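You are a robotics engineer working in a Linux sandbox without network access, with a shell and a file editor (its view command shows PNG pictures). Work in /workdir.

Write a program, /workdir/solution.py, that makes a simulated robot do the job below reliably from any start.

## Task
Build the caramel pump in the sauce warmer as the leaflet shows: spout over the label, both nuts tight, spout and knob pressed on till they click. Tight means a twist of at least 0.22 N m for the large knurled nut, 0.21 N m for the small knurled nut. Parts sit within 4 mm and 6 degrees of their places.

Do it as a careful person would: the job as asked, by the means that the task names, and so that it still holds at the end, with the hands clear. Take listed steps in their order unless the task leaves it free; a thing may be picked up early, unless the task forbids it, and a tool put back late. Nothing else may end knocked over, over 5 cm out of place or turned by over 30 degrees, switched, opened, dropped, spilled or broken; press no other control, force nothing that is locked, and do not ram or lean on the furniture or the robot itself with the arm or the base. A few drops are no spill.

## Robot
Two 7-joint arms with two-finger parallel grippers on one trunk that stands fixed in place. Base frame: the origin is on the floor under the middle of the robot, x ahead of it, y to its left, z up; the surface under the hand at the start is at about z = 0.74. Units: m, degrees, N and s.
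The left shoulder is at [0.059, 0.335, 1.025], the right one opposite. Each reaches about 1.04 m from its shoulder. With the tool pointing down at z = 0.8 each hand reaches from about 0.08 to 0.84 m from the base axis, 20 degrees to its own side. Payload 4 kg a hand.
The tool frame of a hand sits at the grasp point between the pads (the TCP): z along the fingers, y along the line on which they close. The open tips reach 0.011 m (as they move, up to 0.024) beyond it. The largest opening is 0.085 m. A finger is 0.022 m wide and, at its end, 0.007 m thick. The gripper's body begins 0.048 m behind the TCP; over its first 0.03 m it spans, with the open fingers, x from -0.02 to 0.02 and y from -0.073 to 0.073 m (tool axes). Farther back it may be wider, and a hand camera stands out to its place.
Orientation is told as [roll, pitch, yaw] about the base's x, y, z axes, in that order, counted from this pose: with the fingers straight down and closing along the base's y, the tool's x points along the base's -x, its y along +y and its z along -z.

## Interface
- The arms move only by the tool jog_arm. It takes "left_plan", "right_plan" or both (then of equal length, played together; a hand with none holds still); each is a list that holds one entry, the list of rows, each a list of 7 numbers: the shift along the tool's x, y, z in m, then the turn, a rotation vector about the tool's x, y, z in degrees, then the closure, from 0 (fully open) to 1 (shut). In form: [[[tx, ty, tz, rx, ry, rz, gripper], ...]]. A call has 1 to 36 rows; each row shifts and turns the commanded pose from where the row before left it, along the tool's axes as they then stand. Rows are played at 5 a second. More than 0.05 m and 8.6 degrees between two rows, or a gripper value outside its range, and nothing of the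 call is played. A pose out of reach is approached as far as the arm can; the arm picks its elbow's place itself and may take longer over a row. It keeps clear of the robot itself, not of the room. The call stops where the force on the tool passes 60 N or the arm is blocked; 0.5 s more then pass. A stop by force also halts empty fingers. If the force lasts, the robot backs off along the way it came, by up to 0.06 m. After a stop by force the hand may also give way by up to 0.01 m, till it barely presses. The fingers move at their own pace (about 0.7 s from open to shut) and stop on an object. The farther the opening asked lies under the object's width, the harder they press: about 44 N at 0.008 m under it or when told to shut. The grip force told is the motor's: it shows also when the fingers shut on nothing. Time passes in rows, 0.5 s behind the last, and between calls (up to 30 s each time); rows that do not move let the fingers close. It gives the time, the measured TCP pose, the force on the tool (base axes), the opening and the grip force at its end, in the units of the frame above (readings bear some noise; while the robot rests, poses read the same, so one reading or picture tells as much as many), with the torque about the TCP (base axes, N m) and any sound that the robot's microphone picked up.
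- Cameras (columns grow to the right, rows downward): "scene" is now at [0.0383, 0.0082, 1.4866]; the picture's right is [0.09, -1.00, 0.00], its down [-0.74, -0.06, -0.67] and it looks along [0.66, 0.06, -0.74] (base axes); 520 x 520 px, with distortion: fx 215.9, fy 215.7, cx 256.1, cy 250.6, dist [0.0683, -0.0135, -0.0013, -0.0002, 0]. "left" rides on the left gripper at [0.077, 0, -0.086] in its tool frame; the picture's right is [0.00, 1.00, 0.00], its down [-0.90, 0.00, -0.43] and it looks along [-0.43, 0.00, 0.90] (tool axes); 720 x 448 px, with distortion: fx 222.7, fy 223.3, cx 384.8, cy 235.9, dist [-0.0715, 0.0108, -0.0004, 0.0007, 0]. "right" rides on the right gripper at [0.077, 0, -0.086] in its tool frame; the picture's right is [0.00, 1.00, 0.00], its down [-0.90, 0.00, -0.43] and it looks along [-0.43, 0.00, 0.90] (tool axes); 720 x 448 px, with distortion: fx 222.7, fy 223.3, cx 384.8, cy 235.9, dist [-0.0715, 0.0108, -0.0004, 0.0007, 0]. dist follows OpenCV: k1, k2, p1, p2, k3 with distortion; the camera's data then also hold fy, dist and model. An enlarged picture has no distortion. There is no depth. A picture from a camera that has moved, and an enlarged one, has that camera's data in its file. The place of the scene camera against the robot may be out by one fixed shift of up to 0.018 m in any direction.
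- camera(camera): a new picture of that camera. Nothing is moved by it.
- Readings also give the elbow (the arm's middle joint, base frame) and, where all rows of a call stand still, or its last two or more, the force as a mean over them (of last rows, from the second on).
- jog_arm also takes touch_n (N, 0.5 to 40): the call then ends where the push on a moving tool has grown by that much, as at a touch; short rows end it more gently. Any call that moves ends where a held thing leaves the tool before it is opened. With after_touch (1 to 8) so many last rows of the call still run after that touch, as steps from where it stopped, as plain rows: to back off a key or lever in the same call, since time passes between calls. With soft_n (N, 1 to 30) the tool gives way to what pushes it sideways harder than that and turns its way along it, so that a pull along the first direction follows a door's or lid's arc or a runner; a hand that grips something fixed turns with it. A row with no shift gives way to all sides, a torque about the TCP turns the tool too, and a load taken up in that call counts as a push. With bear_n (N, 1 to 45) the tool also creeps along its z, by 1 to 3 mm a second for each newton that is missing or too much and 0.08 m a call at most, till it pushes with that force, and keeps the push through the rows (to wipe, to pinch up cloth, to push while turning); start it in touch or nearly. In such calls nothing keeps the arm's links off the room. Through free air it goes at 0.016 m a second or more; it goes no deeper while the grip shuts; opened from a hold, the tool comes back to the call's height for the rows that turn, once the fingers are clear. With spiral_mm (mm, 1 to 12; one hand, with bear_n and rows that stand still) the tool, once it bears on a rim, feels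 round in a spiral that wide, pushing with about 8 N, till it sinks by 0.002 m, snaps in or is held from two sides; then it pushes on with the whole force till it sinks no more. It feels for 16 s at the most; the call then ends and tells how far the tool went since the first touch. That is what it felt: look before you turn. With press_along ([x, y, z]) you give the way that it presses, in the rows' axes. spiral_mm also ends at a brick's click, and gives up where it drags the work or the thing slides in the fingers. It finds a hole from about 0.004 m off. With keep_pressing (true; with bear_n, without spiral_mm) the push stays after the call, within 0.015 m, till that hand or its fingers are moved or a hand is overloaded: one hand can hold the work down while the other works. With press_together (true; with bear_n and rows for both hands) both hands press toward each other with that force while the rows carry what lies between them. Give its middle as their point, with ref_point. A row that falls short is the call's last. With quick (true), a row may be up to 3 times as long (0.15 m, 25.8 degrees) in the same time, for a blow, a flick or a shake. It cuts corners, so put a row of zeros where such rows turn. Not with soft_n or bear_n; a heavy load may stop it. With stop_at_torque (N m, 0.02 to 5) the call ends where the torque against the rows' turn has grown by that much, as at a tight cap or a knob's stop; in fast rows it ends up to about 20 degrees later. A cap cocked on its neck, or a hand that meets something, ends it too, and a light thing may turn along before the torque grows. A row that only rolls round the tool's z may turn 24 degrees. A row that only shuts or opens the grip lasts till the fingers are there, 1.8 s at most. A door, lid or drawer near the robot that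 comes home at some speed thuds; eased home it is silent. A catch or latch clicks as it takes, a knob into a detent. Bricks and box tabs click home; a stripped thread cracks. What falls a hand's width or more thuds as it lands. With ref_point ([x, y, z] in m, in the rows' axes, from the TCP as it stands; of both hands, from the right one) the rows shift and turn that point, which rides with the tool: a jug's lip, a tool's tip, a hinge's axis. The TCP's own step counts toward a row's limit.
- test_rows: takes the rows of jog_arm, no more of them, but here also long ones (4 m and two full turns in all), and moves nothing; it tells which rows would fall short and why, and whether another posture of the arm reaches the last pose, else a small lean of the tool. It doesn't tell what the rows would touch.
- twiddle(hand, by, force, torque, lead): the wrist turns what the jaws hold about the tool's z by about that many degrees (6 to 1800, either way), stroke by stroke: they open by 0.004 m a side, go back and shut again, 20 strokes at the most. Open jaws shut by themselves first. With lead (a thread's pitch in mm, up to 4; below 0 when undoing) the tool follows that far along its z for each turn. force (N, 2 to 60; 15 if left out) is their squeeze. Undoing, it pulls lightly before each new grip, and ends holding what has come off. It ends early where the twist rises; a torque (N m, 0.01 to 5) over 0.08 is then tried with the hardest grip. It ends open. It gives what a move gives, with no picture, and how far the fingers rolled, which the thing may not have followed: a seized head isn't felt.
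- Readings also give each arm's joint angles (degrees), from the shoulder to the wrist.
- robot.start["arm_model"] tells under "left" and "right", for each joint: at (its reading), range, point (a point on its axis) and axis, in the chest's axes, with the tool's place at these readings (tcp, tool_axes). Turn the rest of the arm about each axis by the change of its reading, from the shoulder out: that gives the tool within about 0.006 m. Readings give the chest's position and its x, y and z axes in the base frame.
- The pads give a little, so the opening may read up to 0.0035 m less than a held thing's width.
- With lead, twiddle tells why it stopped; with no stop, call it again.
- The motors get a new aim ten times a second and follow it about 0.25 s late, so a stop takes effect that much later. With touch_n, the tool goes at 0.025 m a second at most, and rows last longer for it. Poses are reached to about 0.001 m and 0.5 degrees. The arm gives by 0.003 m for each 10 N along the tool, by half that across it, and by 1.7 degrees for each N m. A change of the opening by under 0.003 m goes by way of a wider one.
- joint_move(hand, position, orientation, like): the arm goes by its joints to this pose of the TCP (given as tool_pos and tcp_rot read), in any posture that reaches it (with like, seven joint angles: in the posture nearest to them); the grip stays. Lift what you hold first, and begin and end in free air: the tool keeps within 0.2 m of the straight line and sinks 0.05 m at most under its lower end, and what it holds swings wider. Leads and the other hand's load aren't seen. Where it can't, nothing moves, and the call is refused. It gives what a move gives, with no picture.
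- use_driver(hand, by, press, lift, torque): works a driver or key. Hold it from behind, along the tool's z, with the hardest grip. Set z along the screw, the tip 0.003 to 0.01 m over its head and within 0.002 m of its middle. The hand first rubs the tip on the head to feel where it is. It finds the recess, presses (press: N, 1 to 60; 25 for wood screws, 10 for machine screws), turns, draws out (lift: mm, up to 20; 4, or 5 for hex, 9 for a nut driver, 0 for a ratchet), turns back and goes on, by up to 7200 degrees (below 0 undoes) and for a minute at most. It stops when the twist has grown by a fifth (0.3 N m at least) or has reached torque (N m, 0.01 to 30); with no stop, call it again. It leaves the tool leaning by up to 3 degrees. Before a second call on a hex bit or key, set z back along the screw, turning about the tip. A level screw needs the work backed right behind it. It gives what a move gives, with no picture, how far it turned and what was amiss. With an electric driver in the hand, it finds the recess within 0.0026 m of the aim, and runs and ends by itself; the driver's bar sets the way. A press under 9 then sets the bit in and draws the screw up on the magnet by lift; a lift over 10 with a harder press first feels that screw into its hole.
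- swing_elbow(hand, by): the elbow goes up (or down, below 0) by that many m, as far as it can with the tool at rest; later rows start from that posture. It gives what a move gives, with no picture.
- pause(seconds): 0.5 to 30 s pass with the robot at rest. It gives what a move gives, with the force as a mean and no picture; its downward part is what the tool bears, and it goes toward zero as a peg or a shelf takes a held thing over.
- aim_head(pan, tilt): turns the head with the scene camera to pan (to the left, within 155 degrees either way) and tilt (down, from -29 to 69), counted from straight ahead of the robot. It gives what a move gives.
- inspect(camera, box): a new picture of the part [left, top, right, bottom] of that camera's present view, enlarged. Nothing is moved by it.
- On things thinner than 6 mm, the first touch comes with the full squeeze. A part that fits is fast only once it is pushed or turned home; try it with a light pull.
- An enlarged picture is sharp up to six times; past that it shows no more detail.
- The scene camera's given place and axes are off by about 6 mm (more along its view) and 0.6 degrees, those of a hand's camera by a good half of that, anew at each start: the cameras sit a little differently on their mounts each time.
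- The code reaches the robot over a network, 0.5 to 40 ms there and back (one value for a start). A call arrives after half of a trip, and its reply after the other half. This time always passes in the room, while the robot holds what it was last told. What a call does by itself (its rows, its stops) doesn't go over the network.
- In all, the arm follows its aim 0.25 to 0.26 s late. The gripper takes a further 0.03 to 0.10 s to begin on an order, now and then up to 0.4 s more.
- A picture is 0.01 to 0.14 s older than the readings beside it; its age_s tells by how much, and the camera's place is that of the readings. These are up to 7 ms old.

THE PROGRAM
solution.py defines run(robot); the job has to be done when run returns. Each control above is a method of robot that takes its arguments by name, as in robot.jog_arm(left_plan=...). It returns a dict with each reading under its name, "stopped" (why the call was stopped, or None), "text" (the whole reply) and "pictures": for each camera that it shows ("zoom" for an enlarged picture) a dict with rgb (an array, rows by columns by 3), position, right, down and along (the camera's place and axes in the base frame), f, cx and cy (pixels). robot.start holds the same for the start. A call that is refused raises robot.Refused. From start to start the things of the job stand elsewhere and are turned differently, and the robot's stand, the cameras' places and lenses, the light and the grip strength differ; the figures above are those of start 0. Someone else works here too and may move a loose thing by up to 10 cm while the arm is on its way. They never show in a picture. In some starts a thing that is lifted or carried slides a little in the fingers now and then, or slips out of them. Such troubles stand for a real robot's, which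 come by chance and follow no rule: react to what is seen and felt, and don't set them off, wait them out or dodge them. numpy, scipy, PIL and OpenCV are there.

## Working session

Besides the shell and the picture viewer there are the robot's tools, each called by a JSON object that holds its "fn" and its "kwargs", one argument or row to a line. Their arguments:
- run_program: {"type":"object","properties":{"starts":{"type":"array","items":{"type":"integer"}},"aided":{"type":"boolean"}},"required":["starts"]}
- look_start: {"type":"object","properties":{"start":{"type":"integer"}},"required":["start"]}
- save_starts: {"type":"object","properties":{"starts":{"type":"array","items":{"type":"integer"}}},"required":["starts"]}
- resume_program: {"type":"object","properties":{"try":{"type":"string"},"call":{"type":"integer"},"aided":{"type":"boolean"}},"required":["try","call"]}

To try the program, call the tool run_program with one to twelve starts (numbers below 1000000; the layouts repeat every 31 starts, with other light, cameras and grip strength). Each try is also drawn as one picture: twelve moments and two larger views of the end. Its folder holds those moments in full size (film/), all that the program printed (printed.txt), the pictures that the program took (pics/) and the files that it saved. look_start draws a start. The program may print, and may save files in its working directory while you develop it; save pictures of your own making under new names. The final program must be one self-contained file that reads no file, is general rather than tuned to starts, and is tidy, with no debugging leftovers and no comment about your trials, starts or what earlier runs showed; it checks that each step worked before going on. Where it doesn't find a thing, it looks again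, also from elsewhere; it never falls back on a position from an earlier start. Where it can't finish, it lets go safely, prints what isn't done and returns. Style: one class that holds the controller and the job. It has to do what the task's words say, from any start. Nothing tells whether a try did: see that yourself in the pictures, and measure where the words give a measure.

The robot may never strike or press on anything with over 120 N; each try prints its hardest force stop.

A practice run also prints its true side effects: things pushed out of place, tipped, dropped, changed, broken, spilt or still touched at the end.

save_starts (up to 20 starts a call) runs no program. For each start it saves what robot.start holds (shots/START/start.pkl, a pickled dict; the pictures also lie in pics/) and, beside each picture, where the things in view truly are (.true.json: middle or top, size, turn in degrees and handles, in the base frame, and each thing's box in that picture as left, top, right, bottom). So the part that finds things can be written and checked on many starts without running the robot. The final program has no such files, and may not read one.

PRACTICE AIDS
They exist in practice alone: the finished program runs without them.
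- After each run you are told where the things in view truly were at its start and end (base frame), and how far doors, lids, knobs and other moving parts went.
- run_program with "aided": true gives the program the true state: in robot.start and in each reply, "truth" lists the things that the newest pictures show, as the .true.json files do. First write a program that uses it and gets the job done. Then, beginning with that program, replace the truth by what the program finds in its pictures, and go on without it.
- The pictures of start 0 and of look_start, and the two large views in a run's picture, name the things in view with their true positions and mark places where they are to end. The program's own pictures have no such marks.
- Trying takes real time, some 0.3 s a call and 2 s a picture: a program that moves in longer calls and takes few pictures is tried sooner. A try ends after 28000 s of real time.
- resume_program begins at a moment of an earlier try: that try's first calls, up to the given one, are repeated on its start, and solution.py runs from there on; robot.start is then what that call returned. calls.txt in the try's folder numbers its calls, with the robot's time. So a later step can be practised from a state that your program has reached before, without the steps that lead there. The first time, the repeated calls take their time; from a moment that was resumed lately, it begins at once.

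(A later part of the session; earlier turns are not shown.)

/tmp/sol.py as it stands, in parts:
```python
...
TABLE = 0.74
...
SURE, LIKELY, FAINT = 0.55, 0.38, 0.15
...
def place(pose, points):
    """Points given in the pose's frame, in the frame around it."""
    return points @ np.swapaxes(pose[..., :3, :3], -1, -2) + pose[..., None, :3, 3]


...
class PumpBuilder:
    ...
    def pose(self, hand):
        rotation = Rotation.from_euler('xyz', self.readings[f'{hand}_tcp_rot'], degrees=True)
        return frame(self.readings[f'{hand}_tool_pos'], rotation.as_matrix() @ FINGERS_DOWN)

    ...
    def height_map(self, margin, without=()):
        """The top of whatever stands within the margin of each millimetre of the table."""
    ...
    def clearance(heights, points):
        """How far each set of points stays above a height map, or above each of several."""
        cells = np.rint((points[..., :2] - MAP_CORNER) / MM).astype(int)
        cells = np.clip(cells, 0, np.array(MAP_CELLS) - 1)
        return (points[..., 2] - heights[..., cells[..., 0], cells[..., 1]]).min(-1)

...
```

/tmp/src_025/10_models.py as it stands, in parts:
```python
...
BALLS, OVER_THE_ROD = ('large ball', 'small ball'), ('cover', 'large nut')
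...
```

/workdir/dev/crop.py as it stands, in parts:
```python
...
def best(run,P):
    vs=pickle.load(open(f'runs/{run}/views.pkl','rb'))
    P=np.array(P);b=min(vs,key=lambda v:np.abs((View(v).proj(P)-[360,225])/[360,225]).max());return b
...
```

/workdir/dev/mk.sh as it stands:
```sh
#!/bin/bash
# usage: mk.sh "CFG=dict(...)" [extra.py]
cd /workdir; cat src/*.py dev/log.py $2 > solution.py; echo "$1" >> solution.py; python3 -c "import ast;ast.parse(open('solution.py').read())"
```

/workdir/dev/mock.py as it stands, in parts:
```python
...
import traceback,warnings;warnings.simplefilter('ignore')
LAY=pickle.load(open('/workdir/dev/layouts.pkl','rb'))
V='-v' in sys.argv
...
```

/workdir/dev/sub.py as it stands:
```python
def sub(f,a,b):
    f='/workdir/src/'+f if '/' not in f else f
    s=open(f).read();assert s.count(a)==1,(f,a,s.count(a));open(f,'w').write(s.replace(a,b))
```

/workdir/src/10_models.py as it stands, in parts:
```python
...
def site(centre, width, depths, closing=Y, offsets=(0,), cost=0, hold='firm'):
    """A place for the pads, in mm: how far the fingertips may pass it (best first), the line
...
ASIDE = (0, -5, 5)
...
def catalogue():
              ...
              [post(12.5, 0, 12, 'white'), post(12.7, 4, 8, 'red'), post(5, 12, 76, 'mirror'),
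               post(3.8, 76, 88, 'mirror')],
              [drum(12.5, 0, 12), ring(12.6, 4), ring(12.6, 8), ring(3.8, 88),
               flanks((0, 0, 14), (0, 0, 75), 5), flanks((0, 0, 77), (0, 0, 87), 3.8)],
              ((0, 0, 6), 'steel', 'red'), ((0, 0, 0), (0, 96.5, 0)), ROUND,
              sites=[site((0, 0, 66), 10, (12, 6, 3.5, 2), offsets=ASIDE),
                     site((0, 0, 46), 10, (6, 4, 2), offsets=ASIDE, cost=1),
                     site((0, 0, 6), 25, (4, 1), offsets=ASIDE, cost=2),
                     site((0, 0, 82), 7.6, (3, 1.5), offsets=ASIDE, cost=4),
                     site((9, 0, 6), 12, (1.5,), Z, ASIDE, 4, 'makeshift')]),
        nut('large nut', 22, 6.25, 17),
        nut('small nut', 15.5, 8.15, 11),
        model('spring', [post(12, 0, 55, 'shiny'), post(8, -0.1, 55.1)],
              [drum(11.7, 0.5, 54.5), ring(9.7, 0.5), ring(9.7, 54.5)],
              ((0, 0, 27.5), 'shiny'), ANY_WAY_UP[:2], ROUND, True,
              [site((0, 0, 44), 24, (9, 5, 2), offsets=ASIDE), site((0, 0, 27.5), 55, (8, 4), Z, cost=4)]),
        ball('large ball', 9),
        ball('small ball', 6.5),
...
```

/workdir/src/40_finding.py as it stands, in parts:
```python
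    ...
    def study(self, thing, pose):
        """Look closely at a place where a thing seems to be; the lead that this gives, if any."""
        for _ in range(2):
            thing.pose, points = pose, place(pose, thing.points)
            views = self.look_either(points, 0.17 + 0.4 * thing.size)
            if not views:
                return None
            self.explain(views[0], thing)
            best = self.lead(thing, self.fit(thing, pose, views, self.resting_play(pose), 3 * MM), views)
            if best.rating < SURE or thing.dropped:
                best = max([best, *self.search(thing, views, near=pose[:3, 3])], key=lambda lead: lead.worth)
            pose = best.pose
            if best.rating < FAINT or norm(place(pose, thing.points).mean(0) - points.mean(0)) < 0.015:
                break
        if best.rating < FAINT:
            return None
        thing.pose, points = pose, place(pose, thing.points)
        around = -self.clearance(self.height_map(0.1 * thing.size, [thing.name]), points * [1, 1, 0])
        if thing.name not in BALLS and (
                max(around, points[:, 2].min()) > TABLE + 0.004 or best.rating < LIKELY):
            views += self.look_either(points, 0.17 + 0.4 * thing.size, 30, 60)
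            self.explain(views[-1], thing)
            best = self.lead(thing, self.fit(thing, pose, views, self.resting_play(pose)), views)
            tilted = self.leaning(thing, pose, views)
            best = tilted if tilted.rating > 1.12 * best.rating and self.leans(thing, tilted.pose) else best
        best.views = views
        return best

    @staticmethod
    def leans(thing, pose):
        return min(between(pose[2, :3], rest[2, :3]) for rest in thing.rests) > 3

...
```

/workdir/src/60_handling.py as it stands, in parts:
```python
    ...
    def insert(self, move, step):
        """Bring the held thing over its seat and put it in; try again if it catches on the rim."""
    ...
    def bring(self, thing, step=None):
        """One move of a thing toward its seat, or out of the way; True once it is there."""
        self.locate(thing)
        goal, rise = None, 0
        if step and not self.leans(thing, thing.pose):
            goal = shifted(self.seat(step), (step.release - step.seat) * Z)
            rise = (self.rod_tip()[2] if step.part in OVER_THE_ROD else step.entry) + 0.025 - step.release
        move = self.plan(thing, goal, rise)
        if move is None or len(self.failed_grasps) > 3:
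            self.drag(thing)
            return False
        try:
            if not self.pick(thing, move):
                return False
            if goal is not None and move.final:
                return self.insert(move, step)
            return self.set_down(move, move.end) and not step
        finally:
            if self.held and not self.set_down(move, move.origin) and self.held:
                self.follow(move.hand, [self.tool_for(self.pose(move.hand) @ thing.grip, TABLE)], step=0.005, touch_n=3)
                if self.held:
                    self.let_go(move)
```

```bash
cd /workdir && cat dev/sub.py && cat > /tmp/e1.py <<'EOF'
import sys; sys.path.insert(0,'/workdir/dev')
from sub import sub
sub('src/10_models.py',"""                     site((0, 0, 82), 7.6, (3, 1.5), offsets=ASIDE, cost=4),
""","")
sub('src/40_finding.py',"""        thing.pose, points = pose, place(pose, thing.points)
        around = -self.clearance(self.height_map(0.1 * thing.size, [thing.name]), points * [1, 1, 0])
        if thing.name not in BALLS and (
                max(around, points[:, 2].min()) > TABLE + 0.004 or best.rating < LIKELY):
""","""        thing.pose, points = pose, place(pose, thing.points)
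        if thing.name not in BALLS and (self.propped(thing) or best.rating < LIKELY):
""")
sub('src/40_finding.py',"""    @staticmethod
    def leans(thing, pose):
""","""    def propped(self, thing):
        \"\"\"Whether a thing is on or against another one.\"\"\"
        points = place(thing.pose, thing.points)
        around = -self.clearance(self.height_map(0.1 * thing.size, [thing.name]), points * [1, 1, 0])
        return max(around, points[:, 2].min()) > TABLE + 0.004

    @staticmethod
    def leans(thing, pose):
""")
sub('src/60_handling.py',"""        goal, rise = None, 0
        if step and not self.leans(thing, thing.pose):
""","""        goal, rise = None, 0
        askew = self.leans(thing, thing.pose) or (abs(thing.pose[2, 2]) < 0.5 and self.propped(thing))
        if step and not askew:
""")
sub('src/60_handling.py',"""        \"\"\"One move of a thing toward its seat, or out of the way; True once it is there.\"\"\"
""","""        \"\"\"One move of a thing toward its seat, or out of the way; True once it is there.  What
        lies askew is first laid on the bare table, where it can be taken squarely.\"\"\"
""")
EOF
python3 /tmp/e1.py && cat /tmp/r0.txt /tmp/r1.txt | cut -c1-220; sed -n 1,200p dev/mock.py | head -120
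```

```text
def sub(f,a,b):
    f='/workdir/src/'+f if '/' not in f else f
    s=open(f).read();assert s.count(a)==1,(f,a,s.count(a));open(f,'w').write(s.replace(a,b))
/025_start0 llet:81 dard:91 well:80 cver:84 body:90 knob:84 flar:89 slar:87 sout:56 pger:86 lnut:91 snut:72 sing:79 lall:49 sall:64
025_start32 llet:92 dard:87 well:91 cver:84 body:83 knob:78 flar:91 slar:54 sout:64 pger:76 lnut:87 snut:72 sing:29 lall:61 sall:24
025_start36 llet:81 dard:88 well:75 cver:80 body:87 knob:85 flar:93 slar:86 sout:54 pger:84 lnut:90 snut:72 sing:48 lall:56 sall:68
025_start44 llet:94 dard:81 well:74 cver:84 body:84 knob:79 flar:87 slar:75 sout:55 pger:74 lnut:86 snut:74 sing:45 lall:50 sall:53
025_start47 llet:93 dard:90 well:84 cver:84 body:92 knob:84 flar:90 slar:83 sout:63 pger:89 lnut:83 snut:74 sing:60 lall:52 sall:66
025_start53 llet:94 dard:83 well:69 cver:84 body:89 knob:82 flar:93 slar:92 sout:51 pger:79 lnut:85 snut:81 sing:46 lall:66 sall:73
027_start10 llet:80 dard:89 well:79 cver:85 body:90 knob:84 flar:94 slar:90 sout:62 pger:83 lnut:89 snut:83 sing:64 lall:62 sall:59
/027_start4 llet:83 dard:84 well:67 cver:79 body:88 knob:81 flar:86 slar:86 sout:59 pger:85 lnut:79 snut:71 sing:65 lall:61 sall:45
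/027_start7 llet:94 dard:85 well:71 cver:85 body:90 knob:81 flar:89 slar:85 sout:58 pger:75 lnut:86 snut:65 sing:64 lall:60 sall:65
027_start75 llet:90 dard:81 well:65 cver:83 body:86 knob:79 flar:88 slar:76 sout:49 pger:75 lnut:87 snut:72 sing:52 lall:52 sall:62
027_start77 llet:93 dard:86 well:72 cver:83 body:91 knob:84 flar:90 slar:86 sout:61!7 pger:72 lnut:84 snut:74 sing:67 lall:63 sall:56
027_start82 llet:95 dard:91 well:82 cver:85 body:90 knob:83 flar:93 slar:89 sout:64 pger:58 lnut:83 snut:75 sing:81 lall:58 sall:55
/025_start3 llet:88 dard:72 well:84 cver:85 body:87 knob:80 flar:84 slar:76 sout:47 pger:85 lnut:84 snut:70 sing:43 lall:52 sall:70
025_start33 llet:95 dard:89 well:82 cver:84 body:85 knob:81 flar:92 slar:90 sout:55 pger:81 lnut:86 snut:84 sing:62 lall:39 sall:50
025_start39 llet:96 dard:85 well:77 cver:86 body:88 knob:80 flar:89 slar:87 sout:41 pger:91 lnut:89 snut:71 sing:47 lall:57 sall:57
025_start45 llet:85 dard:88 well:75 cver:83 body:88 knob:80 flar:92 slar:89 sout:61 pger:88 lnut:84 snut:84 sing:61 lall:44!179 sall:42!174
025_start51 llet:95 dard:84 well:83 cver:85 body:93 knob:80 flar:85 slar:83 sout:58 pger:55 lnut:85 snut:76 sing:81 lall:59 sall:73
025_start60 llet:88 dard:90 well:82 cver:84 body:85 knob:82 flar:94 slar:89 sout:51 pger:66 lnut:88 snut:74 sing:68 lall:52 sall:52
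027_start11 llet:91 dard:89 well:81 cver:80 body:84 knob:82 flar:92 slar:83 sout:52 pger:72 lnut:86 snut:71 sing:79 lall:67 sall:53
/027_start6 llet:93 dard:91 well:87 cver:83 body:86 knob:87 flar:92 slar:91 sout:55 pger:70 lnut:92 snut:74 sing:57 lall:54 sall:54
"""Kinematic stand-in: perfect perception, checks reach and collisions. usage: mock.py [-v] [-drop SEED] layouts"""
from pk import *
import traceback,warnings;warnings.simplefilter('ignore')
LAY=pickle.load(open('/workdir/dev/layouts.pkl','rb'))
V='-v' in sys.argv
DROP=int(sys.argv[sys.argv.index('-drop')+1]) if '-drop' in sys.argv else 0
class Rob:
    class Refused(Exception): pass
    def __init__(s):
        s.T={h:frame((0.33,0.56*SIDE[h],1.08),turn(180*Z)@FINGERS_DOWN) for h in HANDS};s.g={h:0.085 for h in HANDS};s.t=0;s.calls=0;s.pics=0
        s.roll={h:0 for h in HANDS};s.c=None;s.notes=[];s.start=dict(s.read(),pictures={h:{} for h in HANDS})
    def read(s,stopped=None,**k):
        d=dict(stopped=stopped,time_s=s.t,**k)
        for h in HANDS:
            d[h+'_tool_pos']=s.T[h][:3,3].tolist();d[h+'_tcp_rot']=Rotation.from_matrix(s.T[h][:3,:3]@FINGERS_DOWN).as_euler('xyz',degrees=True).tolist()
            d[h+'_opening']=s.g[h];j=PumpBuilder.joints(None,h,s.T[h])[0];j[6]+=360*round((s.roll[h]-j[6])/360);s.roll[h]=j[6];d[h+'_joint angles']=j.tolist()
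        return d
    def note(s,x):
        if x not in s.notes: s.notes.append(x)
    def joint_move(s,hand,position,orientation,like):
        s.T[hand]=frame(position,Rotation.from_euler('xyz',orientation,degrees=True).as_matrix()@FINGERS_DOWN);s.t+=6;s.roll[hand]=like[6];s.note('jm') if s.t>20 else 0;return s.read()
    def twiddle(s,hand,**k):
        s.t+=100;return s.read('the twist at the wrist rose to the torque asked for')
    def jog_arm(s,left_plan=None,right_plan=None,touch_n=None,bear_n=None,press_along=None):
        h='left' if left_plan else 'right';rows=np.array((left_plan or right_plan)[0]);c=s.c;s.calls+=1;s.t+=.5
        assert 1<=len(rows)<=36 and norm(rows[:,:3]).max()<=.05 and norm(rows[:,3:6]).max()<=8.6
        if bear_n:
            s.t+=len(rows)*.2;d=min(c.held_height(h)-c.step.seat,len(rows)*.0028);s.T[h]=shifted(s.T[h],-d*Z);return s.read(heard='snap' if c.held_height(h)-d<c.step.seat+1e-4 and c.step.pressed else None)
        for r in rows:
            T=s.T[h]@frame(r[:3],turn(r[3:6]));s.t+=.2 if not touch_n else max(.2,norm(r[:3])/.025)
            j=c.joints(h,T)[0];j[6]+=360*round((s.roll[h]-j[6])/360);s.roll[h]=j[6]
            if j[3]<1 or j[3]>147 or j[5]>119 or abs(j[6])>172: s.note(f'REACH {c.doing} {h} {j.round()} {sys._getframe(4).f_code.co_name} {sys._getframe(5).f_code.co_name} {T[:3,3]}');return s.read(**{'out of reach':1})
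            if c.held and touch_n and place(T@c.held.grip,c.held.points)[:,2].min()<TABLE-1e-4: return s.read('touch')
            s.T[h]=T;want=0.085*(1-r[6])
            if not c.held: s.g[h]=max(want,c.move.grasp.site.width) if c.move and want<c.move.grasp.site.width and sys._getframe(3).f_code.co_name=='set_fingers' else want
            pts=place(T,np.vstack([c.hand_points,c.finger_points(s.g[h])]))
            if pts[:,2].min()<TABLE: s.note(f'TABLE {c.doing}')
            for n,p in c.truth.items():
                t=c.things[n]
                if t is c.held or norm(p[:2,3]-T[:2,3])>t.size+.25: continue
                if distance_to(moved(t.solids,p),pts).min()<=0 and not (n==c.doing and want<t.size+.01): s.note(f'HIT {n} by hand, doing {c.doing}')
                if c.held and not (touch_n or norm(r[:3])<.0101) and distance_to(moved(t.solids,p),place(T@c.held.grip,c.held.points)).min()<=0: s.note(f'HIT {n} by {c.held.name}')
            if c.held and DROP and c.held.name not in c.lost and T[2,3]>c.move.origin[2,3]+.05 and c.rng.random()<.1:
                c.lost.add(c.held.name);c.truth[c.held.name]=c.somewhere(c.held,T[:2,3],True);s.g[h]=0;return s.read('the held thing left the tool')
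        return s.read()
class M(PumpBuilder):
    doing='survey';move=None
    def somewhere(s,t,near,any_rest=False):
        while True:
            rest=t.rests[s.rng.integers(len(t.rests)) if any_rest else 0]
            p=frame([*(near+s.rng.uniform(-.13,.13,2)),TABLE],turn(s.rng.uniform(0,360)*Z))@rest;P=place(p,t.points)
            if all(distance_to(moved(s.things[n].solids,q),np.vstack([P,P*[1,1,0]+[0,0,TABLE+.002]])).min()>.012 for n,q in s.truth.items() if n!=t.name) and P[:,0].min()>.3 and P[:,0].max()<.93: return p
    def snap(s,h,points,margin=0): s.robot.pics+=1;return SimpleNamespace(hand=h)
    def survey(s):
        s.table_sides=ConvexHull(grid((.27,1.0),(-.72,.6))).equations
        s.overview()
        for n,t in s.things.items(): t.pose=s.truth[n].copy()
        s.calibrate([])
    def take_stock(s,names,views):
        for n in names: s.things[n].pose=s.truth[n].copy();s.things[n].leads=s.search(s.things[n],0)
    def search(s,t,views,rests=None,near=None): return [s.lead(t,s.truth[t.name].copy(),0)]
    def lead(s,t,p,v): return SimpleNamespace(pose=p,rating=1,worth=1)
    def leaning(s,t,p,v): return s.lead(t,p,v)
    def fit(s,t,pose,*a,**k): return pose
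    def rate(s,t,poses,*a):
        if t.name not in s.truth or s.step and s.step.part==t.name and s.reviewing: return 1-norm(poses[:,:3,3]-poses[0,:3,3])
        return np.ones(len(poses))
    reviewing=False;step=None
    def review(s,step,h):
        s.reviewing=True;r=super().review(step,h);s.reviewing=False;s.truth[step.part]=s.things[step.part].pose.copy();return r
    def explain(s,*a): pass
    def maps(s,v): return [0]
    def share_seen(s,*a): return 1
    def install(s,step): s.step=step;super().install(step)
    def tighten(s,step):
        r=super().tighten(step)
        if not r: s.robot.note('tighten failed')
        return r
    def plan(s,t,goal=None,rise=0.):
        s.doing=t.name;t0=time.process_time()
        m=s.move=super().plan(t,goal,rise)
        if m is None: return None
        s.plan_t+=time.process_time()-t0
        a,b=t.pose@m.take,m.end@m.leave
        s.log.append(f"{t.name[0]+t.name[-3:]}:{m.hand[0]}{between(a[:3,2],-Z):.0f}>{between(b[:3,2],-Z):.0f}{'p' if m.grasp.site.hold=='pinch' else 'm' if m.grasp.site.hold!='firm' else ''}{'' if m.final and goal is not None else '*'}")
        if V: print(t.name,m.hand,t.pose[:3,3],m.end[:3,3],m.final,s.joints(m.hand,a)[0].round(),s.joints(m.hand,b)[0].round(),m.grasp.site.centre*1e3,m.grasp.cost)
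        return m
    def shows_in_tube(s,*a): return True
    def drag(s,t):
        h,o,p=s.plan_drag(t);tool=p[0];way=(backed(p[-1],-.024)-backed(p[0],-.024))[:3,3];s.log.append('DRAG');s.travel(h,shifted(tool,.03*Z));s.truth[t.name]=t.pose=shifted(t.pose,way);s.failed_grasps=[]
    def let_go(s,m):
        t=s.held;s.truth[t.name]=s.pose(m.hand)@t.grip;super().let_go(m)
    def travel(s,h,goal):
        r=super().travel(h,goal)
        if not r: s.robot.note(f'no travel {s.doing} {sys._getframe(1).f_code.co_name}')
        return r
def layout(k):
    P=dict(LAY[k])
    for r in RUNS:
        if int(r.split('start')[-1])%31==k: P['warmer']=pickle.load(open(r+'/poses.pkl','rb'))['warmer']
    P['warmer'][0,3]=np.clip(P['warmer'][0,3],.61,.66)
    P.setdefault('leaflet',frame(P['warmer'][:3,3]+[.235,.27,0]))
    return P
args=[a for i,a in enumerate(sys.argv[1:]) if a[0]!='-' and sys.argv[i]!='-drop']
for k in map(int,args) if args else range(31):
    r=Rob();c=M(r);r.c=c;c.truth=layout(k);c.log=[];c.plan_t=0;c.lost=set();c.rng=np.random.default_rng(k+100*DROP)
    for n,t in c.things.items():
        if n not in c.truth: c.truth[n]=c.somewhere(t,np.array([.6,-.3]))
    t0=time.process_time()
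    import io,contextlib;buf=io.StringIO()
    try:
        with contextlib.redirect_stdout(sys.stdout if V else buf): c.build()
    except Exception: traceback.print_exc()
    msg=[l for l in buf.getvalue().splitlines() if 'slipped' not in l and 'is built' not in l]
    print(k,' '.join(c.log),f'| {r.t:.0f}s {r.calls}c {r.pics}p plan{c.plan_t:.0f}s',msg or '',r.notes or '',flush=True)
```

```bash
cd /workdir && dev/mk.sh "CFG=dict(limit=2600)" && (timeout 500 python3 dev/mock.py 8 15 20 13 12 14 2>&1 | cut -c1-330)
```

```text
8 well:l20>20 body:l15>15 sall:r0>0 lall:r10>10 sing:r15>15* sing:r40>50 pger:r10>10 cver:l10>10 snut:r30>30 lnut:r10>10 sout:r7>7m* sout:l7>90 flar:r10>10 slar:r10>10 knob:r10>10 | 803s 270c 82p plan43s  
15 well:l0>0 body:l0>0 sall:r10>10 lall:l10>10 sing:r10>10 pger:r10>10 cver:l0>0 snut:r20>20 lnut:l0>0 sout:r0>0* sout:r0>0* sout:l7>90 flar:r10>10 slar:r10>10 knob:r10>10 | 804s 271c 81p plan38s  
20 well:l10>10 body:r30>30 sall:r0>0 lall:l10>10 sing:r20>20 pger:r16>6m* pger:r37>60 cver:l10>10 snut:r0>0 lnut:r10>10 sout:r15>15* sout:l7>90 flar:r15>15 slar:r10>10 knob:r10>10 | 806s 272c 81p plan34s  ['HIT warmer by plunger']
13 well:l0>0 body:l0>0 sall:r10>10 lall:l20>20 sing:l0>0 pger:l0>0 cver:l0>0 snut:l10>10 lnut:r20>20 sout:r15>15m* sout:l7>90 flar:l10>10 slar:l0>0 knob:l10>10 | 813s 263c 82p plan43s  
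12 well:l0>0 body:l0>0 sall:r20>20 lall:r10>10 sing:r10>10 pger:r10>10 cver:l10>10 snut:l10>10 lnut:l10>10 sout:r0>0* sout:l7>90 flar:r10>10 slar:r10>10 knob:r10>10 | 755s 256c 79p plan48s  
14 DRAG lall:r0>0* well:r0>0 body:l15>15 sall:r0>0 lall:r0>0 sing:r10>10 pger:r10>10 cver:l0>0 snut:r0>0 lnut:r20>20 sout:r0>0* sout:l7>90 flar:r0>0 slar:r0>0 knob:r0>0 | 795s 272c 81p plan46s  
```

{"fn": "run_program", "kwargs": {
  "starts": [107,112,113,108,110,111,114,116,117,118,119,120],
  "aided": true
}}

```text
start 107: the program ran to its end; ended at 1160 s after 507 calls; force stops 0; side effects: none; picture: runs/028_start107/film.png
truly, at the start (base frame, m): sauce well middle [0.394, -0.076, 0.787], turned -118.0 degrees; pump body middle [0.665, 0.231, 0.796], turned 166.0 degrees; large valve ball middle [0.657, -0.069, 0.761], turned 60.0 degrees; small valve ball middle [0.589, -0.231, 0.746], turned -99.0 degrees; pump spring middle [0.816, -0.297, 0.767], turned -176.0 degrees; pump plunger middle [0.789, -0.218, 0.784], turned -174.0 degrees; pump cover middle [0.487, 0.367, 0.745], turned -50.0 degrees; portion collar middle [0.429, -0.228, 0.746], turned -82.0 degrees; portion collar middle [0.753, -0.408, 0.746], turned -132.0 degrees; large knurled nut middle [0.859, -0.095, 0.749], turned -150.0 degrees; small knurled nut middle [0.593, -0.529, 0.749], turned -34.0 degrees; pump spout middle [0.692, -0.204, 0.749], turned -148.0 degrees; brown pump knob middle [0.641, -0.372, 0.752], turned 34.0 degrees; drying board middle [0.525, -0.325, 0.753], turned -90.0 degrees
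truly, at the end (base frame, m): sauce well middle [0.61, -0.06, 0.799], turned -89.0 degrees; pump body middle [0.611, -0.06, 0.812], turned -88.0 degrees; large valve ball middle [0.639, -0.059, 0.775], turned -73.0 degrees; small valve ball middle [0.574, -0.061, 0.772], turned -91.0 degrees; pump spring middle [0.639, -0.058, 0.813], turned -158.0 degrees; pump plunger middle [0.639, -0.059, 0.885], turned -161.0 degrees; pump cover middle [0.61, -0.06, 0.852], turned -88.0 degrees; portion collar middle [0.639, -0.059, 0.881], turned -76.0 degrees; portion collar middle [0.639, -0.059, 0.893], turned -111.0 degrees; large knurled nut middle [0.639, -0.059, 0.866], turned -148.0 degrees; small knurled nut middle [0.575, -0.061, 0.866], turned -14.0 degrees; pump spout middle [0.535, -0.061, 0.888], turned -90.0 degrees; brown pump knob middle [0.639, -0.059, 0.93], turned 68.0 degrees; drying board middle [0.525, -0.325, 0.753], turned -90.0 degrees
eview knob True [69. 63. 50. 42.] err[ 0.3 -0.8 -0. ] tilt 0.0/0 |body err[-0.4 -1.7  0.6] tilt 0.1/0 yaw-1.7 |plunger err[ 0.1 -0.7 -0.1] tilt 0.5/0
The pump is built.
507 1160s end cpu 180 100 pics

start 112: the program ran to its end; ended at 1148 s after 486 calls; force stops 0; side effects: none; picture: runs/028_start112/film.png
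truly, at the start (base frame, m): sauce well middle [0.704, 0.107, 0.787], turned 46.0 degrees; pump body middle [0.551, 0.129, 0.796], turned -85.0 degrees; large valve ball middle [0.642, -0.388, 0.749], turned -66.0 degrees; small valve ball middle [0.601, -0.302, 0.754], turned -117.0 degrees; pump spring middle [0.494, -0.294, 0.752], turned -91.0 degrees; pump plunger middle [0.442, -0.2, 0.784], turned 132.0 degrees; pump cover middle [0.65, 0.31, 0.745], turned 134.0 degrees; portion collar middle [0.767, -0.381, 0.746], turned 68.0 degrees; portion collar middle [0.42, -0.136, 0.746], turned 69.0 degrees; large knurled nut middle [0.469, -0.022, 0.749], turned -109.0 degrees; small knurled nut middle [0.403, -0.306, 0.749], turned 175.0 degrees; pump spout middle [0.878, -0.267, 0.749], turned -129.0 degrees; brown pump knob middle [0.693, -0.244, 0.752], turned -140.0 degrees; drying board middle [0.568, -0.323, 0.753], turned -89.0 degrees
truly, at the end (base frame, m): sauce well middle [0.66, -0.059, 0.799], turned 90.0 degrees; pump body middle [0.66, -0.059, 0.812], turned -91.0 degrees; large valve ball middle [0.688, -0.059, 0.775], turned 64.0 degrees; small valve ball middle [0.624, -0.058, 0.772], turned -112.0 degrees; pump spring middle [0.689, -0.059, 0.813], turned -18.0 degrees; pump plunger middle [0.688, -0.059, 0.885], turned -169.0 degrees; pump cover middle [0.66, -0.059, 0.852], turned -91.0 degrees; portion collar middle [0.688, -0.059, 0.881], turned 80.0 degrees; portion collar middle [0.688, -0.059, 0.893], turned 136.0 degrees; large knurled nut middle [0.688, -0.059, 0.866], turned -159.0 degrees; small knurled nut middle [0.624, -0.058, 0.866], turned 131.0 degrees; pump spout middle [0.584, -0.058, 0.888], turned -90.0 degrees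; brown pump knob middle [0.688, -0.059, 0.93], turned -113.0 degrees
review knob True [79. 78. 65. 52.] err[ 0.8  0.7 -0. ] tilt 0.0/0 |body err[ 1.7 -1.   0.7] tilt 0.2/0 yaw0.9 |plunger err[ 0.3  0.3 -0. ] tilt 0.5/0
The pump is built.
486 1148s end cpu 180 103 pics

start 113: the program ran to its end; ended at 1151 s after 515 calls; force stops 0; side effects: none; picture: runs/028_start113/film.png
truly, at the start (base frame, m): sauce well middle [0.568, 0.114, 0.787], turned -169.0 degrees; pump body middle [0.727, 0.134, 0.796], turned 166.0 degrees; large valve ball middle [0.479, 0.105, 0.749], turned 81.0 degrees; small valve ball middle [0.687, -0.242, 0.746], turned 160.0 degrees; pump spring middle [0.872, -0.321, 0.767], turned -151.0 degrees; pump plunger middle [0.579, -0.143, 0.749], turned -82.0 degrees; pump cover middle [0.652, 0.288, 0.745], turned -160.0 degrees; portion collar middle [0.84, -0.269, 0.746], turned -67.0 degrees; portion collar middle [0.562, -0.53, 0.746], turned -124.0 degrees; large knurled nut middle [0.501, -0.094, 0.749], turned 79.0 degrees; small knurled nut middle [0.645, -0.411, 0.749], turned 108.0 degrees; pump spout middle [0.809, -0.456, 0.749], turned -82.0 degrees; brown pump knob middle [0.738, -0.268, 0.752], turned -40.0 degrees; drying board middle [0.575, -0.325, 0.753], turned -90.0 degrees; leaflet middle [0.895, 0.206, 0.873], turned -88.0 degrees
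truly, at the end (base frame, m): sauce well middle [0.661, -0.06, 0.799], turned -91.0 degrees; pump body middle [0.661, -0.06, 0.812], turned -90.0 degrees; large valve ball middle [0.689, -0.06, 0.775], turned 112.0 degrees; small valve ball middle [0.625, -0.061, 0.772], turned 161.0 degrees; pump spring middle [0.689, -0.06, 0.813], turned -123.0 degrees; pump plunger middle [0.689, -0.06, 0.885], turned -131.0 degrees; pump cover middle [0.661, -0.06, 0.852], turned -90.0 degrees; portion collar middle [0.689, -0.061, 0.893], turned -62.0 degrees; portion collar middle [0.69, -0.061, 0.881], turned -41.0 degrees; large knurled nut middle [0.689, -0.06, 0.866], turned 96.0 degrees; small knurled nut middle [0.625, -0.06, 0.866], turned 144.0 degrees; pump spout middle [0.586, -0.061, 0.888], turned -89.0 degrees; brown pump knob middle [0.689, -0.06, 0.93], turned -8.0 degrees
review knob True [76. 75. 62. 50.] err[ 0.8 -0.1 -0. ] tilt 0.0/0 |body err[ 1.  -1.9  0.5] tilt 0.0/0 yaw0.8 |plunger err[ 0.4 -0.5 -0.2] tilt 1.1/0
The pump is built.
515 1151s end cpu 148 100 pics

start 108: the program ran to its end; ended at 1154 s after 473 calls; force stops 0; side effects: none; picture: runs/028_start108/film.png
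truly, at the start (base frame, m): sauce well middle [0.457, 0.214, 0.787], turned 42.0 degrees; pump body middle [0.644, 0.184, 0.796], turned -85.0 degrees; large valve ball middle [0.695, 0.122, 0.749], turned -118.0 degrees; small valve ball middle [0.833, -0.368, 0.746], turned 12.0 degrees; pump spring middle [0.722, -0.06, 0.767], turned 132.0 degrees; pump plunger middle [0.708, -0.278, 0.784], turned 93.0 degrees; pump cover middle [0.593, 0.393, 0.745], turned 138.0 degrees; portion collar middle [0.764, -0.285, 0.746], turned -95.0 degrees; portion collar middle [0.601, -0.281, 0.746], turned -10.0 degrees; large knurled nut middle [0.465, -0.008, 0.749], turned -100.0 degrees; small knurled nut middle [0.8, -0.072, 0.749], turned 137.0 degrees; pump spout middle [0.473, -0.288, 0.751], turned 178.0 degrees; brown pump knob middle [0.705, -0.207, 0.752], turned 144.0 degrees; drying board middle [0.424, -0.201, 0.753], turned -95.0 degrees; leaflet middle [0.883, 0.228, 0.873], turned -92.0 degrees
truly, at the end (base frame, m): sauce well middle [0.61, 0.04, 0.799], turned 91.0 degrees; pump body middle [0.611, 0.039, 0.812], turned -89.0 degrees; large valve ball middle [0.639, 0.041, 0.775], turned -110.0 degrees; small valve ball middle [0.574, 0.038, 0.772], turned 79.0 degrees; pump spring middle [0.639, 0.04, 0.813], turned 108.0 degrees; pump plunger middle [0.639, 0.04, 0.885], turned 117.0 degrees; pump cover middle [0.612, 0.04, 0.852], turned -89.0 degrees; portion collar middle [0.639, 0.039, 0.893], turned -81.0 degrees; portion collar middle [0.639, 0.039, 0.881], turned 31.0 degrees; large knurled nut middle [0.639, 0.04, 0.866], turned -129.0 degrees; small knurled nut middle [0.575, 0.039, 0.866], turned 157.0 degrees; pump spout middle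 [0.535, 0.039, 0.888], turned -90.0 degrees; brown pump knob middle [0.639, 0.04, 0.93], turned 159.0 degrees
review knob True [78. 76. 65. 51.] err[ 0.6 -1.  -0. ] tilt 0.0/0 |body err[ 0.5 -0.5  0.6] tilt 0.1/0 yaw-0.9 |plunger err[ 0.6 -1.6 -0.1] tilt 0.4/0
The pump is built.
473 1154s end cpu 184 98 pics

start 110: the program ran to its end; ended at 1053 s after 457 calls; force stops 0; side effects: none; picture: runs/028_start110/film.png
truly, at the start (base frame, m): sauce well middle [0.668, 0.076, 0.787], turned -18.0 degrees; pump body middle [0.615, 0.228, 0.796], turned 98.0 degrees; large valve ball middle [0.783, -0.303, 0.749], turned 96.0 degrees; pump spring middle [0.641, -0.287, 0.767], turned -8.0 degrees; pump plunger middle [0.694, -0.256, 0.784], turned 150.0 degrees; pump cover middle [0.408, 0.003, 0.745], turned -62.0 degrees; portion collar middle [0.756, -0.2, 0.746], turned 162.0 degrees; portion collar middle [0.832, -0.326, 0.746], turned 157.0 degrees; large knurled nut middle [0.492, -0.186, 0.749], turned 90.0 degrees; small knurled nut middle [0.388, -0.154, 0.749], turned 69.0 degrees; pump spout middle [0.657, -0.585, 0.749], turned 112.0 degrees; brown pump knob middle [0.848, -0.42, 0.752], turned 88.0 degrees; drying board middle [0.525, -0.375, 0.753], turned -90.0 degrees
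truly, at the end (base frame, m): sauce well middle [0.609, -0.11, 0.799], turned -89.0 degrees; pump body middle [0.609, -0.11, 0.812], turned -89.0 degrees; large valve ball middle [0.637, -0.109, 0.775], turned 110.0 degrees; pump spring middle [0.637, -0.109, 0.813], turned 18.0 degrees; pump plunger middle [0.637, -0.109, 0.885], turned 165.0 degrees; pump cover middle [0.609, -0.11, 0.852], turned -89.0 degrees; portion collar middle [0.637, -0.109, 0.881], turned 178.0 degrees; portion collar middle [0.637, -0.109, 0.893], turned 176.0 degrees; large knurled nut middle [0.637, -0.109, 0.866], turned 24.0 degrees; small knurled nut middle [0.573, -0.111, 0.866], turned 26.0 degrees; pump spout middle [0.533, -0.111, 0.888], turned -90.0 degrees; brown pump knob middle [0.637, -0.109, 0.93], turned 104.0 degrees; red tape gun middle [0.417, 0.845, 0.769], turned -70.0 degrees; drying board middle [0.525, -0.375, 0.753], turned -90.0 degrees
review knob True [78. 77. 65. 52.] err[-0.8 -0.6 -0. ] tilt 0.0/0 |body err[-0.7 -0.2  0.5] tilt 0.1/0 yaw-1.5 |plunger err[-0.8 -0.3 -0.1] tilt 1.5/0
The pump is built.
457 1053s end cpu 166 96 pics

start 111: the program ran to its end; ended at 1038 s after 457 calls; force stops 0; side effects: none; picture: runs/028_start111/film.png
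truly, at the start (base frame, m): sauce well middle [0.539, 0.155, 0.787], turned -93.0 degrees; pump body middle [0.701, 0.213, 0.796], turned -64.0 degrees; large valve ball middle [0.526, 0.08, 0.749], turned 99.0 degrees; small valve ball middle [0.447, 0.009, 0.746], turned 156.0 degrees; pump spring middle [0.487, -0.438, 0.767], turned 13.0 degrees; pump plunger middle [0.456, -0.145, 0.784], turned 176.0 degrees; pump cover middle [0.5, 0.286, 0.745], turned 29.0 degrees; portion collar middle [0.69, -0.414, 0.746], turned 89.0 degrees; portion collar middle [0.703, -0.215, 0.746], turned 146.0 degrees; large knurled nut middle [0.466, -0.304, 0.749], turned 9.0 degrees; small knurled nut middle [0.873, -0.299, 0.749], turned -50.0 degrees; pump spout middle [0.741, -0.436, 0.749], turned 122.0 degrees; brown pump knob middle [0.786, -0.183, 0.752], turned 97.0 degrees; drying board middle [0.575, -0.275, 0.753], turned -90.0 degrees
truly, at the end (base frame, m): sauce well middle [0.66, -0.01, 0.799], turned -91.0 degrees; pump body middle [0.659, -0.009, 0.812], turned -91.0 degrees; large valve ball middle [0.687, -0.009, 0.775], turned 117.0 degrees; small valve ball middle [0.623, -0.008, 0.772], turned 177.0 degrees; pump spring middle [0.686, -0.01, 0.813], turned 89.0 degrees; pump plunger middle [0.687, -0.01, 0.885], turned -140.0 degrees; pump cover middle [0.66, -0.01, 0.852], turned -91.0 degrees; portion collar middle [0.687, -0.009, 0.893], turned 137.0 degrees; portion collar middle [0.687, -0.01, 0.881], turned 141.0 degrees; large knurled nut middle [0.687, -0.01, 0.866], turned -59.0 degrees; small knurled nut middle [0.623, -0.008, 0.866], turned -35.0 degrees; pump spout middle [0.583, -0.009, 0.888], turned -90.0 degrees; brown pump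 knob middle [0.687, -0.009, 0.93], turned 112.0 degrees
 review knob True [75. 73. 61. 47.] err[ 1.  -0.3 -0. ] tilt 0.0/0 |body err[ 2.6 -0.7  0.4] tilt 0.1/0 yaw1.0 |plunger err[ 0.8  0.4 -0.2] tilt 1.1/0
The pump is built.
457 1038s end cpu 156 95 pics

start 114: the program ran to its end; ended at 775 s after 334 calls; force stops 0; side effects: none; picture: runs/028_start114/film.png
truly, at the start (base frame, m): sauce well middle [0.612, 0.19, 0.787], turned -101.0 degrees; pump body middle [0.455, 0.253, 0.796], turned -5.0 degrees; large valve ball middle [0.629, -0.056, 0.749], turned 117.0 degrees; small valve ball middle [0.685, -0.329, 0.746], turned -171.0 degrees; pump spring middle [0.695, -0.159, 0.767], turned 178.0 degrees; pump plunger middle [0.681, -0.079, 0.784], turned 161.0 degrees; pump cover middle [0.625, 0.389, 0.745], turned -20.0 degrees; portion collar middle [0.435, -0.196, 0.746], turned -106.0 degrees; portion collar middle [0.678, -0.442, 0.746], turned 56.0 degrees; large knurled nut middle [0.444, -0.001, 0.749], turned 55.0 degrees; small knurled nut middle [0.622, -0.146, 0.749], turned -127.0 degrees; pump spout middle [0.59, -0.344, 0.749], turned 122.0 degrees; brown pump knob middle [0.74, -0.252, 0.752], turned -84.0 degrees; drying board middle [0.525, -0.225, 0.753], turned -90.0 degrees; leaflet middle [0.84, 0.339, 0.873], turned -92.0 degrees
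truly, at the end (base frame, m): sauce well middle [0.61, 0.039, 0.799], turned -90.0 degrees; pump body middle [0.611, 0.039, 0.812], turned -90.0 degrees; small valve ball middle [0.575, 0.04, 0.772], turned -125.0 degrees; pump spring middle [0.64, 0.038, 0.813], turned -161.0 degrees; pump plunger middle [0.639, 0.039, 0.885], turned 174.0 degrees; pump cover middle [0.61, 0.039, 0.852], turned -90.0 degrees; portion collar middle [0.435, -0.196, 0.746], turned -106.0 degrees; portion collar middle [0.678, -0.442, 0.746], turned 56.0 degrees; large knurled nut middle [0.444, -0.001, 0.749], turned 55.0 degrees; small knurled nut middle [0.568, -0.056, 0.749], turned -128.0 degrees; pump spout middle [0.59, -0.344, 0.749], turned 122.0 degrees; brown pump knob middle [0.74, -0.252, 0.752], turned -84.0 degrees
.
333 770s pick small nut False gap 38.0 
Stopped, as the small nut would not go into its place. Not done: small nut, large nut, spout, first collar, second collar, knob.
334 775s end cpu 199 86 pics

start 116: the program ran to its end; ended at 1122 s after 494 calls; force stops 0; side effects: none; picture: runs/028_start116/film.png
truly, at the start (base frame, m): sauce well middle [0.555, 0.156, 0.787], turned -107.0 degrees; pump body middle [0.69, 0.355, 0.796], turned -24.0 degrees; large valve ball middle [0.51, 0.03, 0.749], turned 131.0 degrees; small valve ball middle [0.719, -0.325, 0.746], turned -172.0 degrees; pump spring middle [0.677, -0.526, 0.767], turned 153.0 degrees; pump plunger middle [0.688, -0.273, 0.784], turned -173.0 degrees; pump cover middle [0.545, 0.371, 0.745], turned -156.0 degrees; portion collar middle [0.494, -0.054, 0.746], turned -90.0 degrees; portion collar middle [0.721, -0.118, 0.746], turned 41.0 degrees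; large knurled nut middle [0.674, 0.139, 0.749], turned 136.0 degrees; small knurled nut middle [0.657, -0.348, 0.749], turned 106.0 degrees; pump spout middle [0.816, -0.446, 0.749], turned 117.0 degrees; brown pump knob middle [0.823, -0.167, 0.752], turned -159.0 degrees; drying board middle [0.575, -0.275, 0.753], turned -90.0 degrees
truly, at the end (base frame, m): sauce well middle [0.66, -0.01, 0.799], turned -90.0 degrees; pump body middle [0.66, -0.01, 0.812], turned -89.0 degrees; large valve ball middle [0.688, -0.009, 0.775], turned -134.0 degrees; pump spring middle [0.688, -0.009, 0.813], turned -167.0 degrees; pump plunger middle [0.688, -0.01, 0.885], turned -143.0 degrees; pump cover middle [0.659, -0.011, 0.852], turned -88.0 degrees; portion collar middle [0.688, -0.01, 0.881], turned -113.0 degrees; portion collar middle [0.688, -0.01, 0.893], turned -13.0 degrees; large knurled nut middle [0.688, -0.01, 0.866], turned 108.0 degrees; small knurled nut middle [0.624, -0.011, 0.866], turned 76.0 degrees; pump spout middle [0.584, -0.011, 0.888], turned -90.0 degrees; brown pump knob middle [0.688, -0.01, 0.93], turned -144.0 degrees
review knob True [59. 57. 46. 35.] err[ 0.1 -0.5 -0.1] tilt 0.0/0 |body err[-0.1 -0.5  0.6] tilt 0.0/0 yaw-1.3 |plunger err[-0.  -0.8 -0.1] tilt 0.8/0
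The pump is built.
494 1122s end cpu 172 96 pics

start 117: the program ran to its end; ended at 1068 s after 431 calls; force stops 0; side effects: none; picture: runs/028_start117/film.png
truly, at the start (base frame, m): sauce well middle [0.654, 0.207, 0.787], turned -13.0 degrees; pump body middle [0.651, 0.376, 0.796], turned -146.0 degrees; large valve ball middle [0.444, 0.155, 0.749], turned 132.0 degrees; small valve ball middle [0.627, -0.237, 0.746], turned 0.0 degrees; pump spring middle [0.702, -0.286, 0.767], turned 61.0 degrees; pump plunger middle [0.436, -0.181, 0.784], turned -19.0 degrees; pump cover middle [0.5, 0.326, 0.745], turned -146.0 degrees; portion collar middle [0.674, -0.04, 0.746], turned -153.0 degrees; portion collar middle [0.638, -0.323, 0.746], turned 38.0 degrees; large knurled nut middle [0.634, -0.145, 0.749], turned 31.0 degrees; small knurled nut middle [0.455, 0.089, 0.749], turned 74.0 degrees; pump spout middle [0.81, -0.205, 0.749], turned 48.0 degrees; brown pump knob middle [0.655, -0.417, 0.752], turned 36.0 degrees; drying board middle [0.525, -0.225, 0.753], turned -90.0 degrees
truly, at the end (base frame, m): sauce well middle [0.609, 0.04, 0.799], turned -91.0 degrees; pump body middle [0.609, 0.041, 0.812], turned -91.0 degrees; large valve ball middle [0.637, 0.041, 0.775], turned 114.0 degrees; small valve ball middle [0.573, 0.041, 0.772], turned 20.0 degrees; pump spring middle [0.636, 0.041, 0.813], turned 86.0 degrees; pump plunger middle [0.637, 0.04, 0.885], turned 41.0 degrees; pump cover middle [0.609, 0.04, 0.852], turned -91.0 degrees; portion collar middle [0.637, 0.04, 0.893], turned -169.0 degrees; portion collar middle [0.637, 0.04, 0.881], turned 30.0 degrees; large knurled nut middle [0.637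, 0.04, 0.866], turned 33.0 degrees; small knurled nut middle [0.573, 0.041, 0.866], turned 76.0 degrees; pump spout middle [0.533, 0.041, 0.888], turned -89.0 degrees; brown pump knob middle [0.637, 0.04, 0.93], turned 80.0 degrees
 review knob True [80. 74. 61. 49.] err[-0.6 -0.4 -0. ] tilt 0.0/0 |body err[-1.2 -0.1  0.1] tilt 0.1/0 yaw1.4 |plunger err[-0.7 -0.7 -0.1] tilt 0.8/0
The pump is built.
431 1068s end cpu 184 95 pics

start 118: the program ran to its end; ended at 1075 s after 461 calls; force stops 0; side effects: none; picture: runs/028_start118/film.png
truly, at the start (base frame, m): sauce well middle [0.52, 0.036, 0.787], turned 97.0 degrees; pump body middle [0.437, 0.195, 0.796], turned 8.0 degrees; large valve ball middle [0.7, 0.026, 0.749], turned -39.0 degrees; small valve ball middle [0.79, -0.375, 0.746], turned -81.0 degrees; pump spring middle [0.751, -0.07, 0.767], turned -78.0 degrees; pump plunger middle [0.623, -0.276, 0.784], turned -43.0 degrees; pump cover middle [0.671, 0.133, 0.745], turned 15.0 degrees; portion collar middle [0.616, -0.21, 0.746], turned -132.0 degrees; portion collar middle [0.695, -0.29, 0.746], turned -132.0 degrees; large knurled nut middle [0.432, -0.337, 0.749], turned 161.0 degrees; small knurled nut middle [0.771, -0.276, 0.749], turned -109.0 degrees; pump spout middle [0.479, -0.579, 0.749], turned -134.0 degrees; brown pump knob middle [0.824, -0.455, 0.752], turned -63.0 degrees; drying board middle [0.525, -0.375, 0.753], turned -90.0 degrees; leaflet middle [0.891, 0.154, 0.873], turned -91.0 degrees
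truly, at the end (base frame, m): sauce well middle [0.61, -0.11, 0.799], turned 89.0 degrees; pump body middle [0.609, -0.109, 0.812], turned -91.0 degrees; large valve ball middle [0.637, -0.109, 0.775], turned -73.0 degrees; small valve ball middle [0.573, -0.108, 0.772], turned -50.0 degrees; pump spring middle [0.638, -0.11, 0.813], turned -70.0 degrees; pump plunger middle [0.638, -0.109, 0.885], turned -28.0 degrees; pump cover middle [0.608, -0.109, 0.852], turned -91.0 degrees; portion collar middle [0.637, -0.11, 0.881], turned 16.0 degrees; portion collar middle [0.638, -0.109, 0.893], turned -111.0 degrees; large knurled nut middle [0.637, -0.109, 0.866], turned 163.0 degrees; small knurled nut middle [0.573, -0.109, 0.866], turned -123.0 degrees; pump spout middle [0.534, -0.108, 0.888], turned -90.0 degrees; brown pump knob middle [0.638, -0.109, 0.93], turned -33.0 degrees; red tape gun middle [0.417, 0.845, 0.769], turned -70.0 degrees; drying board middle [0.525, -0.375, 0.753], turned -90.0 degrees
69s review knob True [79. 76. 64. 49.] err[-0.6  0.2 -0. ] tilt 0.0/0 |body err[1.4 1.3 0.7] tilt 0.1/0 yaw0.3 |plunger err[-0.5  0.3 -0.2] tilt 2.1/0
The pump is built.
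461 1074s end cpu 158 97 pics

start 119: the program ran to its end; ended at 1139 s after 480 calls; force stops 0; side effects: none; picture: runs/028_start119/film.png
truly, at the start (base frame, m): sauce well middle [0.671, 0.207, 0.787], turned -156.0 degrees; pump body middle [0.606, 0.333, 0.796], turned -73.0 degrees; large valve ball middle [0.437, -0.292, 0.749], turned 5.0 degrees; pump spring middle [0.637, -0.172, 0.767], turned -57.0 degrees; pump plunger middle [0.726, -0.032, 0.784], turned 6.0 degrees; pump cover middle [0.468, 0.179, 0.745], turned -3.0 degrees; portion collar middle [0.864, -0.272, 0.746], turned 171.0 degrees; portion collar middle [0.598, -0.483, 0.746], turned 115.0 degrees; large knurled nut middle [0.443, -0.07, 0.749], turned -136.0 degrees; small knurled nut middle [0.647, -0.041, 0.749], turned 162.0 degrees; pump spout middle [0.724, -0.357, 0.749], turned -86.0 degrees; brown pump knob middle [0.705, -0.231, 0.752], turned -169.0 degrees; drying board middle [0.525, -0.225, 0.753], turned -90.0 degrees
truly, at the end (base frame, m): sauce well middle [0.609, 0.04, 0.799], turned -89.0 degrees; pump body middle [0.608, 0.041, 0.812], turned -89.0 degrees; large valve ball middle [0.636, 0.042, 0.775], turned -56.0 degrees; pump spring middle [0.636, 0.041, 0.813], turned -45.0 degrees; pump plunger middle [0.636, 0.041, 0.885], turned 48.0 degrees; pump cover middle [0.607, 0.041, 0.852], turned -89.0 degrees; portion collar middle [0.636, 0.041, 0.893], turned -127.0 degrees; portion collar middle [0.636, 0.041, 0.881], turned -148.0 degrees; large knurled nut middle [0.636, 0.041, 0.866], turned 150.0 degrees; small knurled nut middle [0.572, 0.04, 0.866], turned -149.0 degrees; pump spout middle [0.533, 0.039,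 0.888], turned -89.0 degrees; brown pump knob middle [0.636, 0.041, 0.93], turned -154.0 degrees
s review knob True [79. 74. 62. 51.] err[-0.5  0.3 -0. ] tilt 0.0/0 |body err[1.7 1.3 0.5] tilt 0.1/0 yaw-0.6 |plunger err[-0.2 -0.1 -0.1] tilt 1.0/0
The pump is built.
480 1139s end cpu 185 102 pics

start 120: the program ran to its end; ended at 1166 s after 510 calls; force stops 0; side effects: none; picture: runs/028_start120/film.png
truly, at the start (base frame, m): sauce well middle [0.608, -0.01, 0.787], turned -51.0 degrees; pump body middle [0.413, 0.199, 0.796], turned -122.0 degrees; large valve ball middle [0.831, -0.333, 0.749], turned -94.0 degrees; small valve ball middle [0.496, -0.176, 0.746], turned -61.0 degrees; pump spring middle [0.451, -0.527, 0.767], turned 152.0 degrees; pump plunger middle [0.406, -0.251, 0.784], turned -10.0 degrees; pump cover middle [0.657, 0.174, 0.745], turned -95.0 degrees; portion collar middle [0.492, -0.105, 0.746], turned 5.0 degrees; portion collar middle [0.826, -0.593, 0.746], turned 122.0 degrees; large knurled nut middle [0.663, -0.437, 0.749], turned -75.0 degrees; small knurled nut middle [0.705, -0.367, 0.749], turned -156.0 degrees; pump spout middle [0.577, -0.641, 0.749], turned -71.0 degrees; brown pump knob middle [0.462, -0.282, 0.752], turned -111.0 degrees; drying board middle [0.575, -0.425, 0.753], turned -90.0 degrees
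truly, at the end (base frame, m): sauce well middle [0.659, -0.16, 0.799], turned -89.0 degrees; pump body middle [0.659, -0.159, 0.812], turned -89.0 degrees; large valve ball middle [0.686, -0.158, 0.775], turned -82.0 degrees; small valve ball middle [0.622, -0.16, 0.772], turned -74.0 degrees; pump spring middle [0.687, -0.158, 0.813], turned 123.0 degrees; pump plunger middle [0.687, -0.158, 0.885], turned -8.0 degrees; pump cover middle [0.658, -0.159, 0.852], turned -89.0 degrees; portion collar middle [0.686, -0.158, 0.893], turned -81.0 degrees; portion collar middle [0.686, -0.158, 0.881], turned 166.0 degrees; large knurled nut middle [0.687, -0.158, 0.866], turned -58.0 degrees; small knurled nut middle [0.623, -0.16, 0.866], turned -152.0 degrees; pump spout middle [0.583, -0.16, 0.888], turned -89.0 degrees; brown pump knob middle [0.687, -0.158, 0.93], turned -109.0 degrees; red tape gun middle [0.468, 0.795, 0.769], turned -70.0 degrees; drying board middle [0.575, -0.425, 0.753], turned -90.0 degrees
eview knob True [74. 72. 63. 48.] err[-0.4  0.4 -0.1] tilt 0.0/0 |body err[-0.3  1.5  0.6] tilt 0.1/0 yaw-0.9 |plunger err[-0.2  0.7 -0.1] tilt 2.0/0
The pump is built.
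510 1166s end cpu 178 108 pics
```

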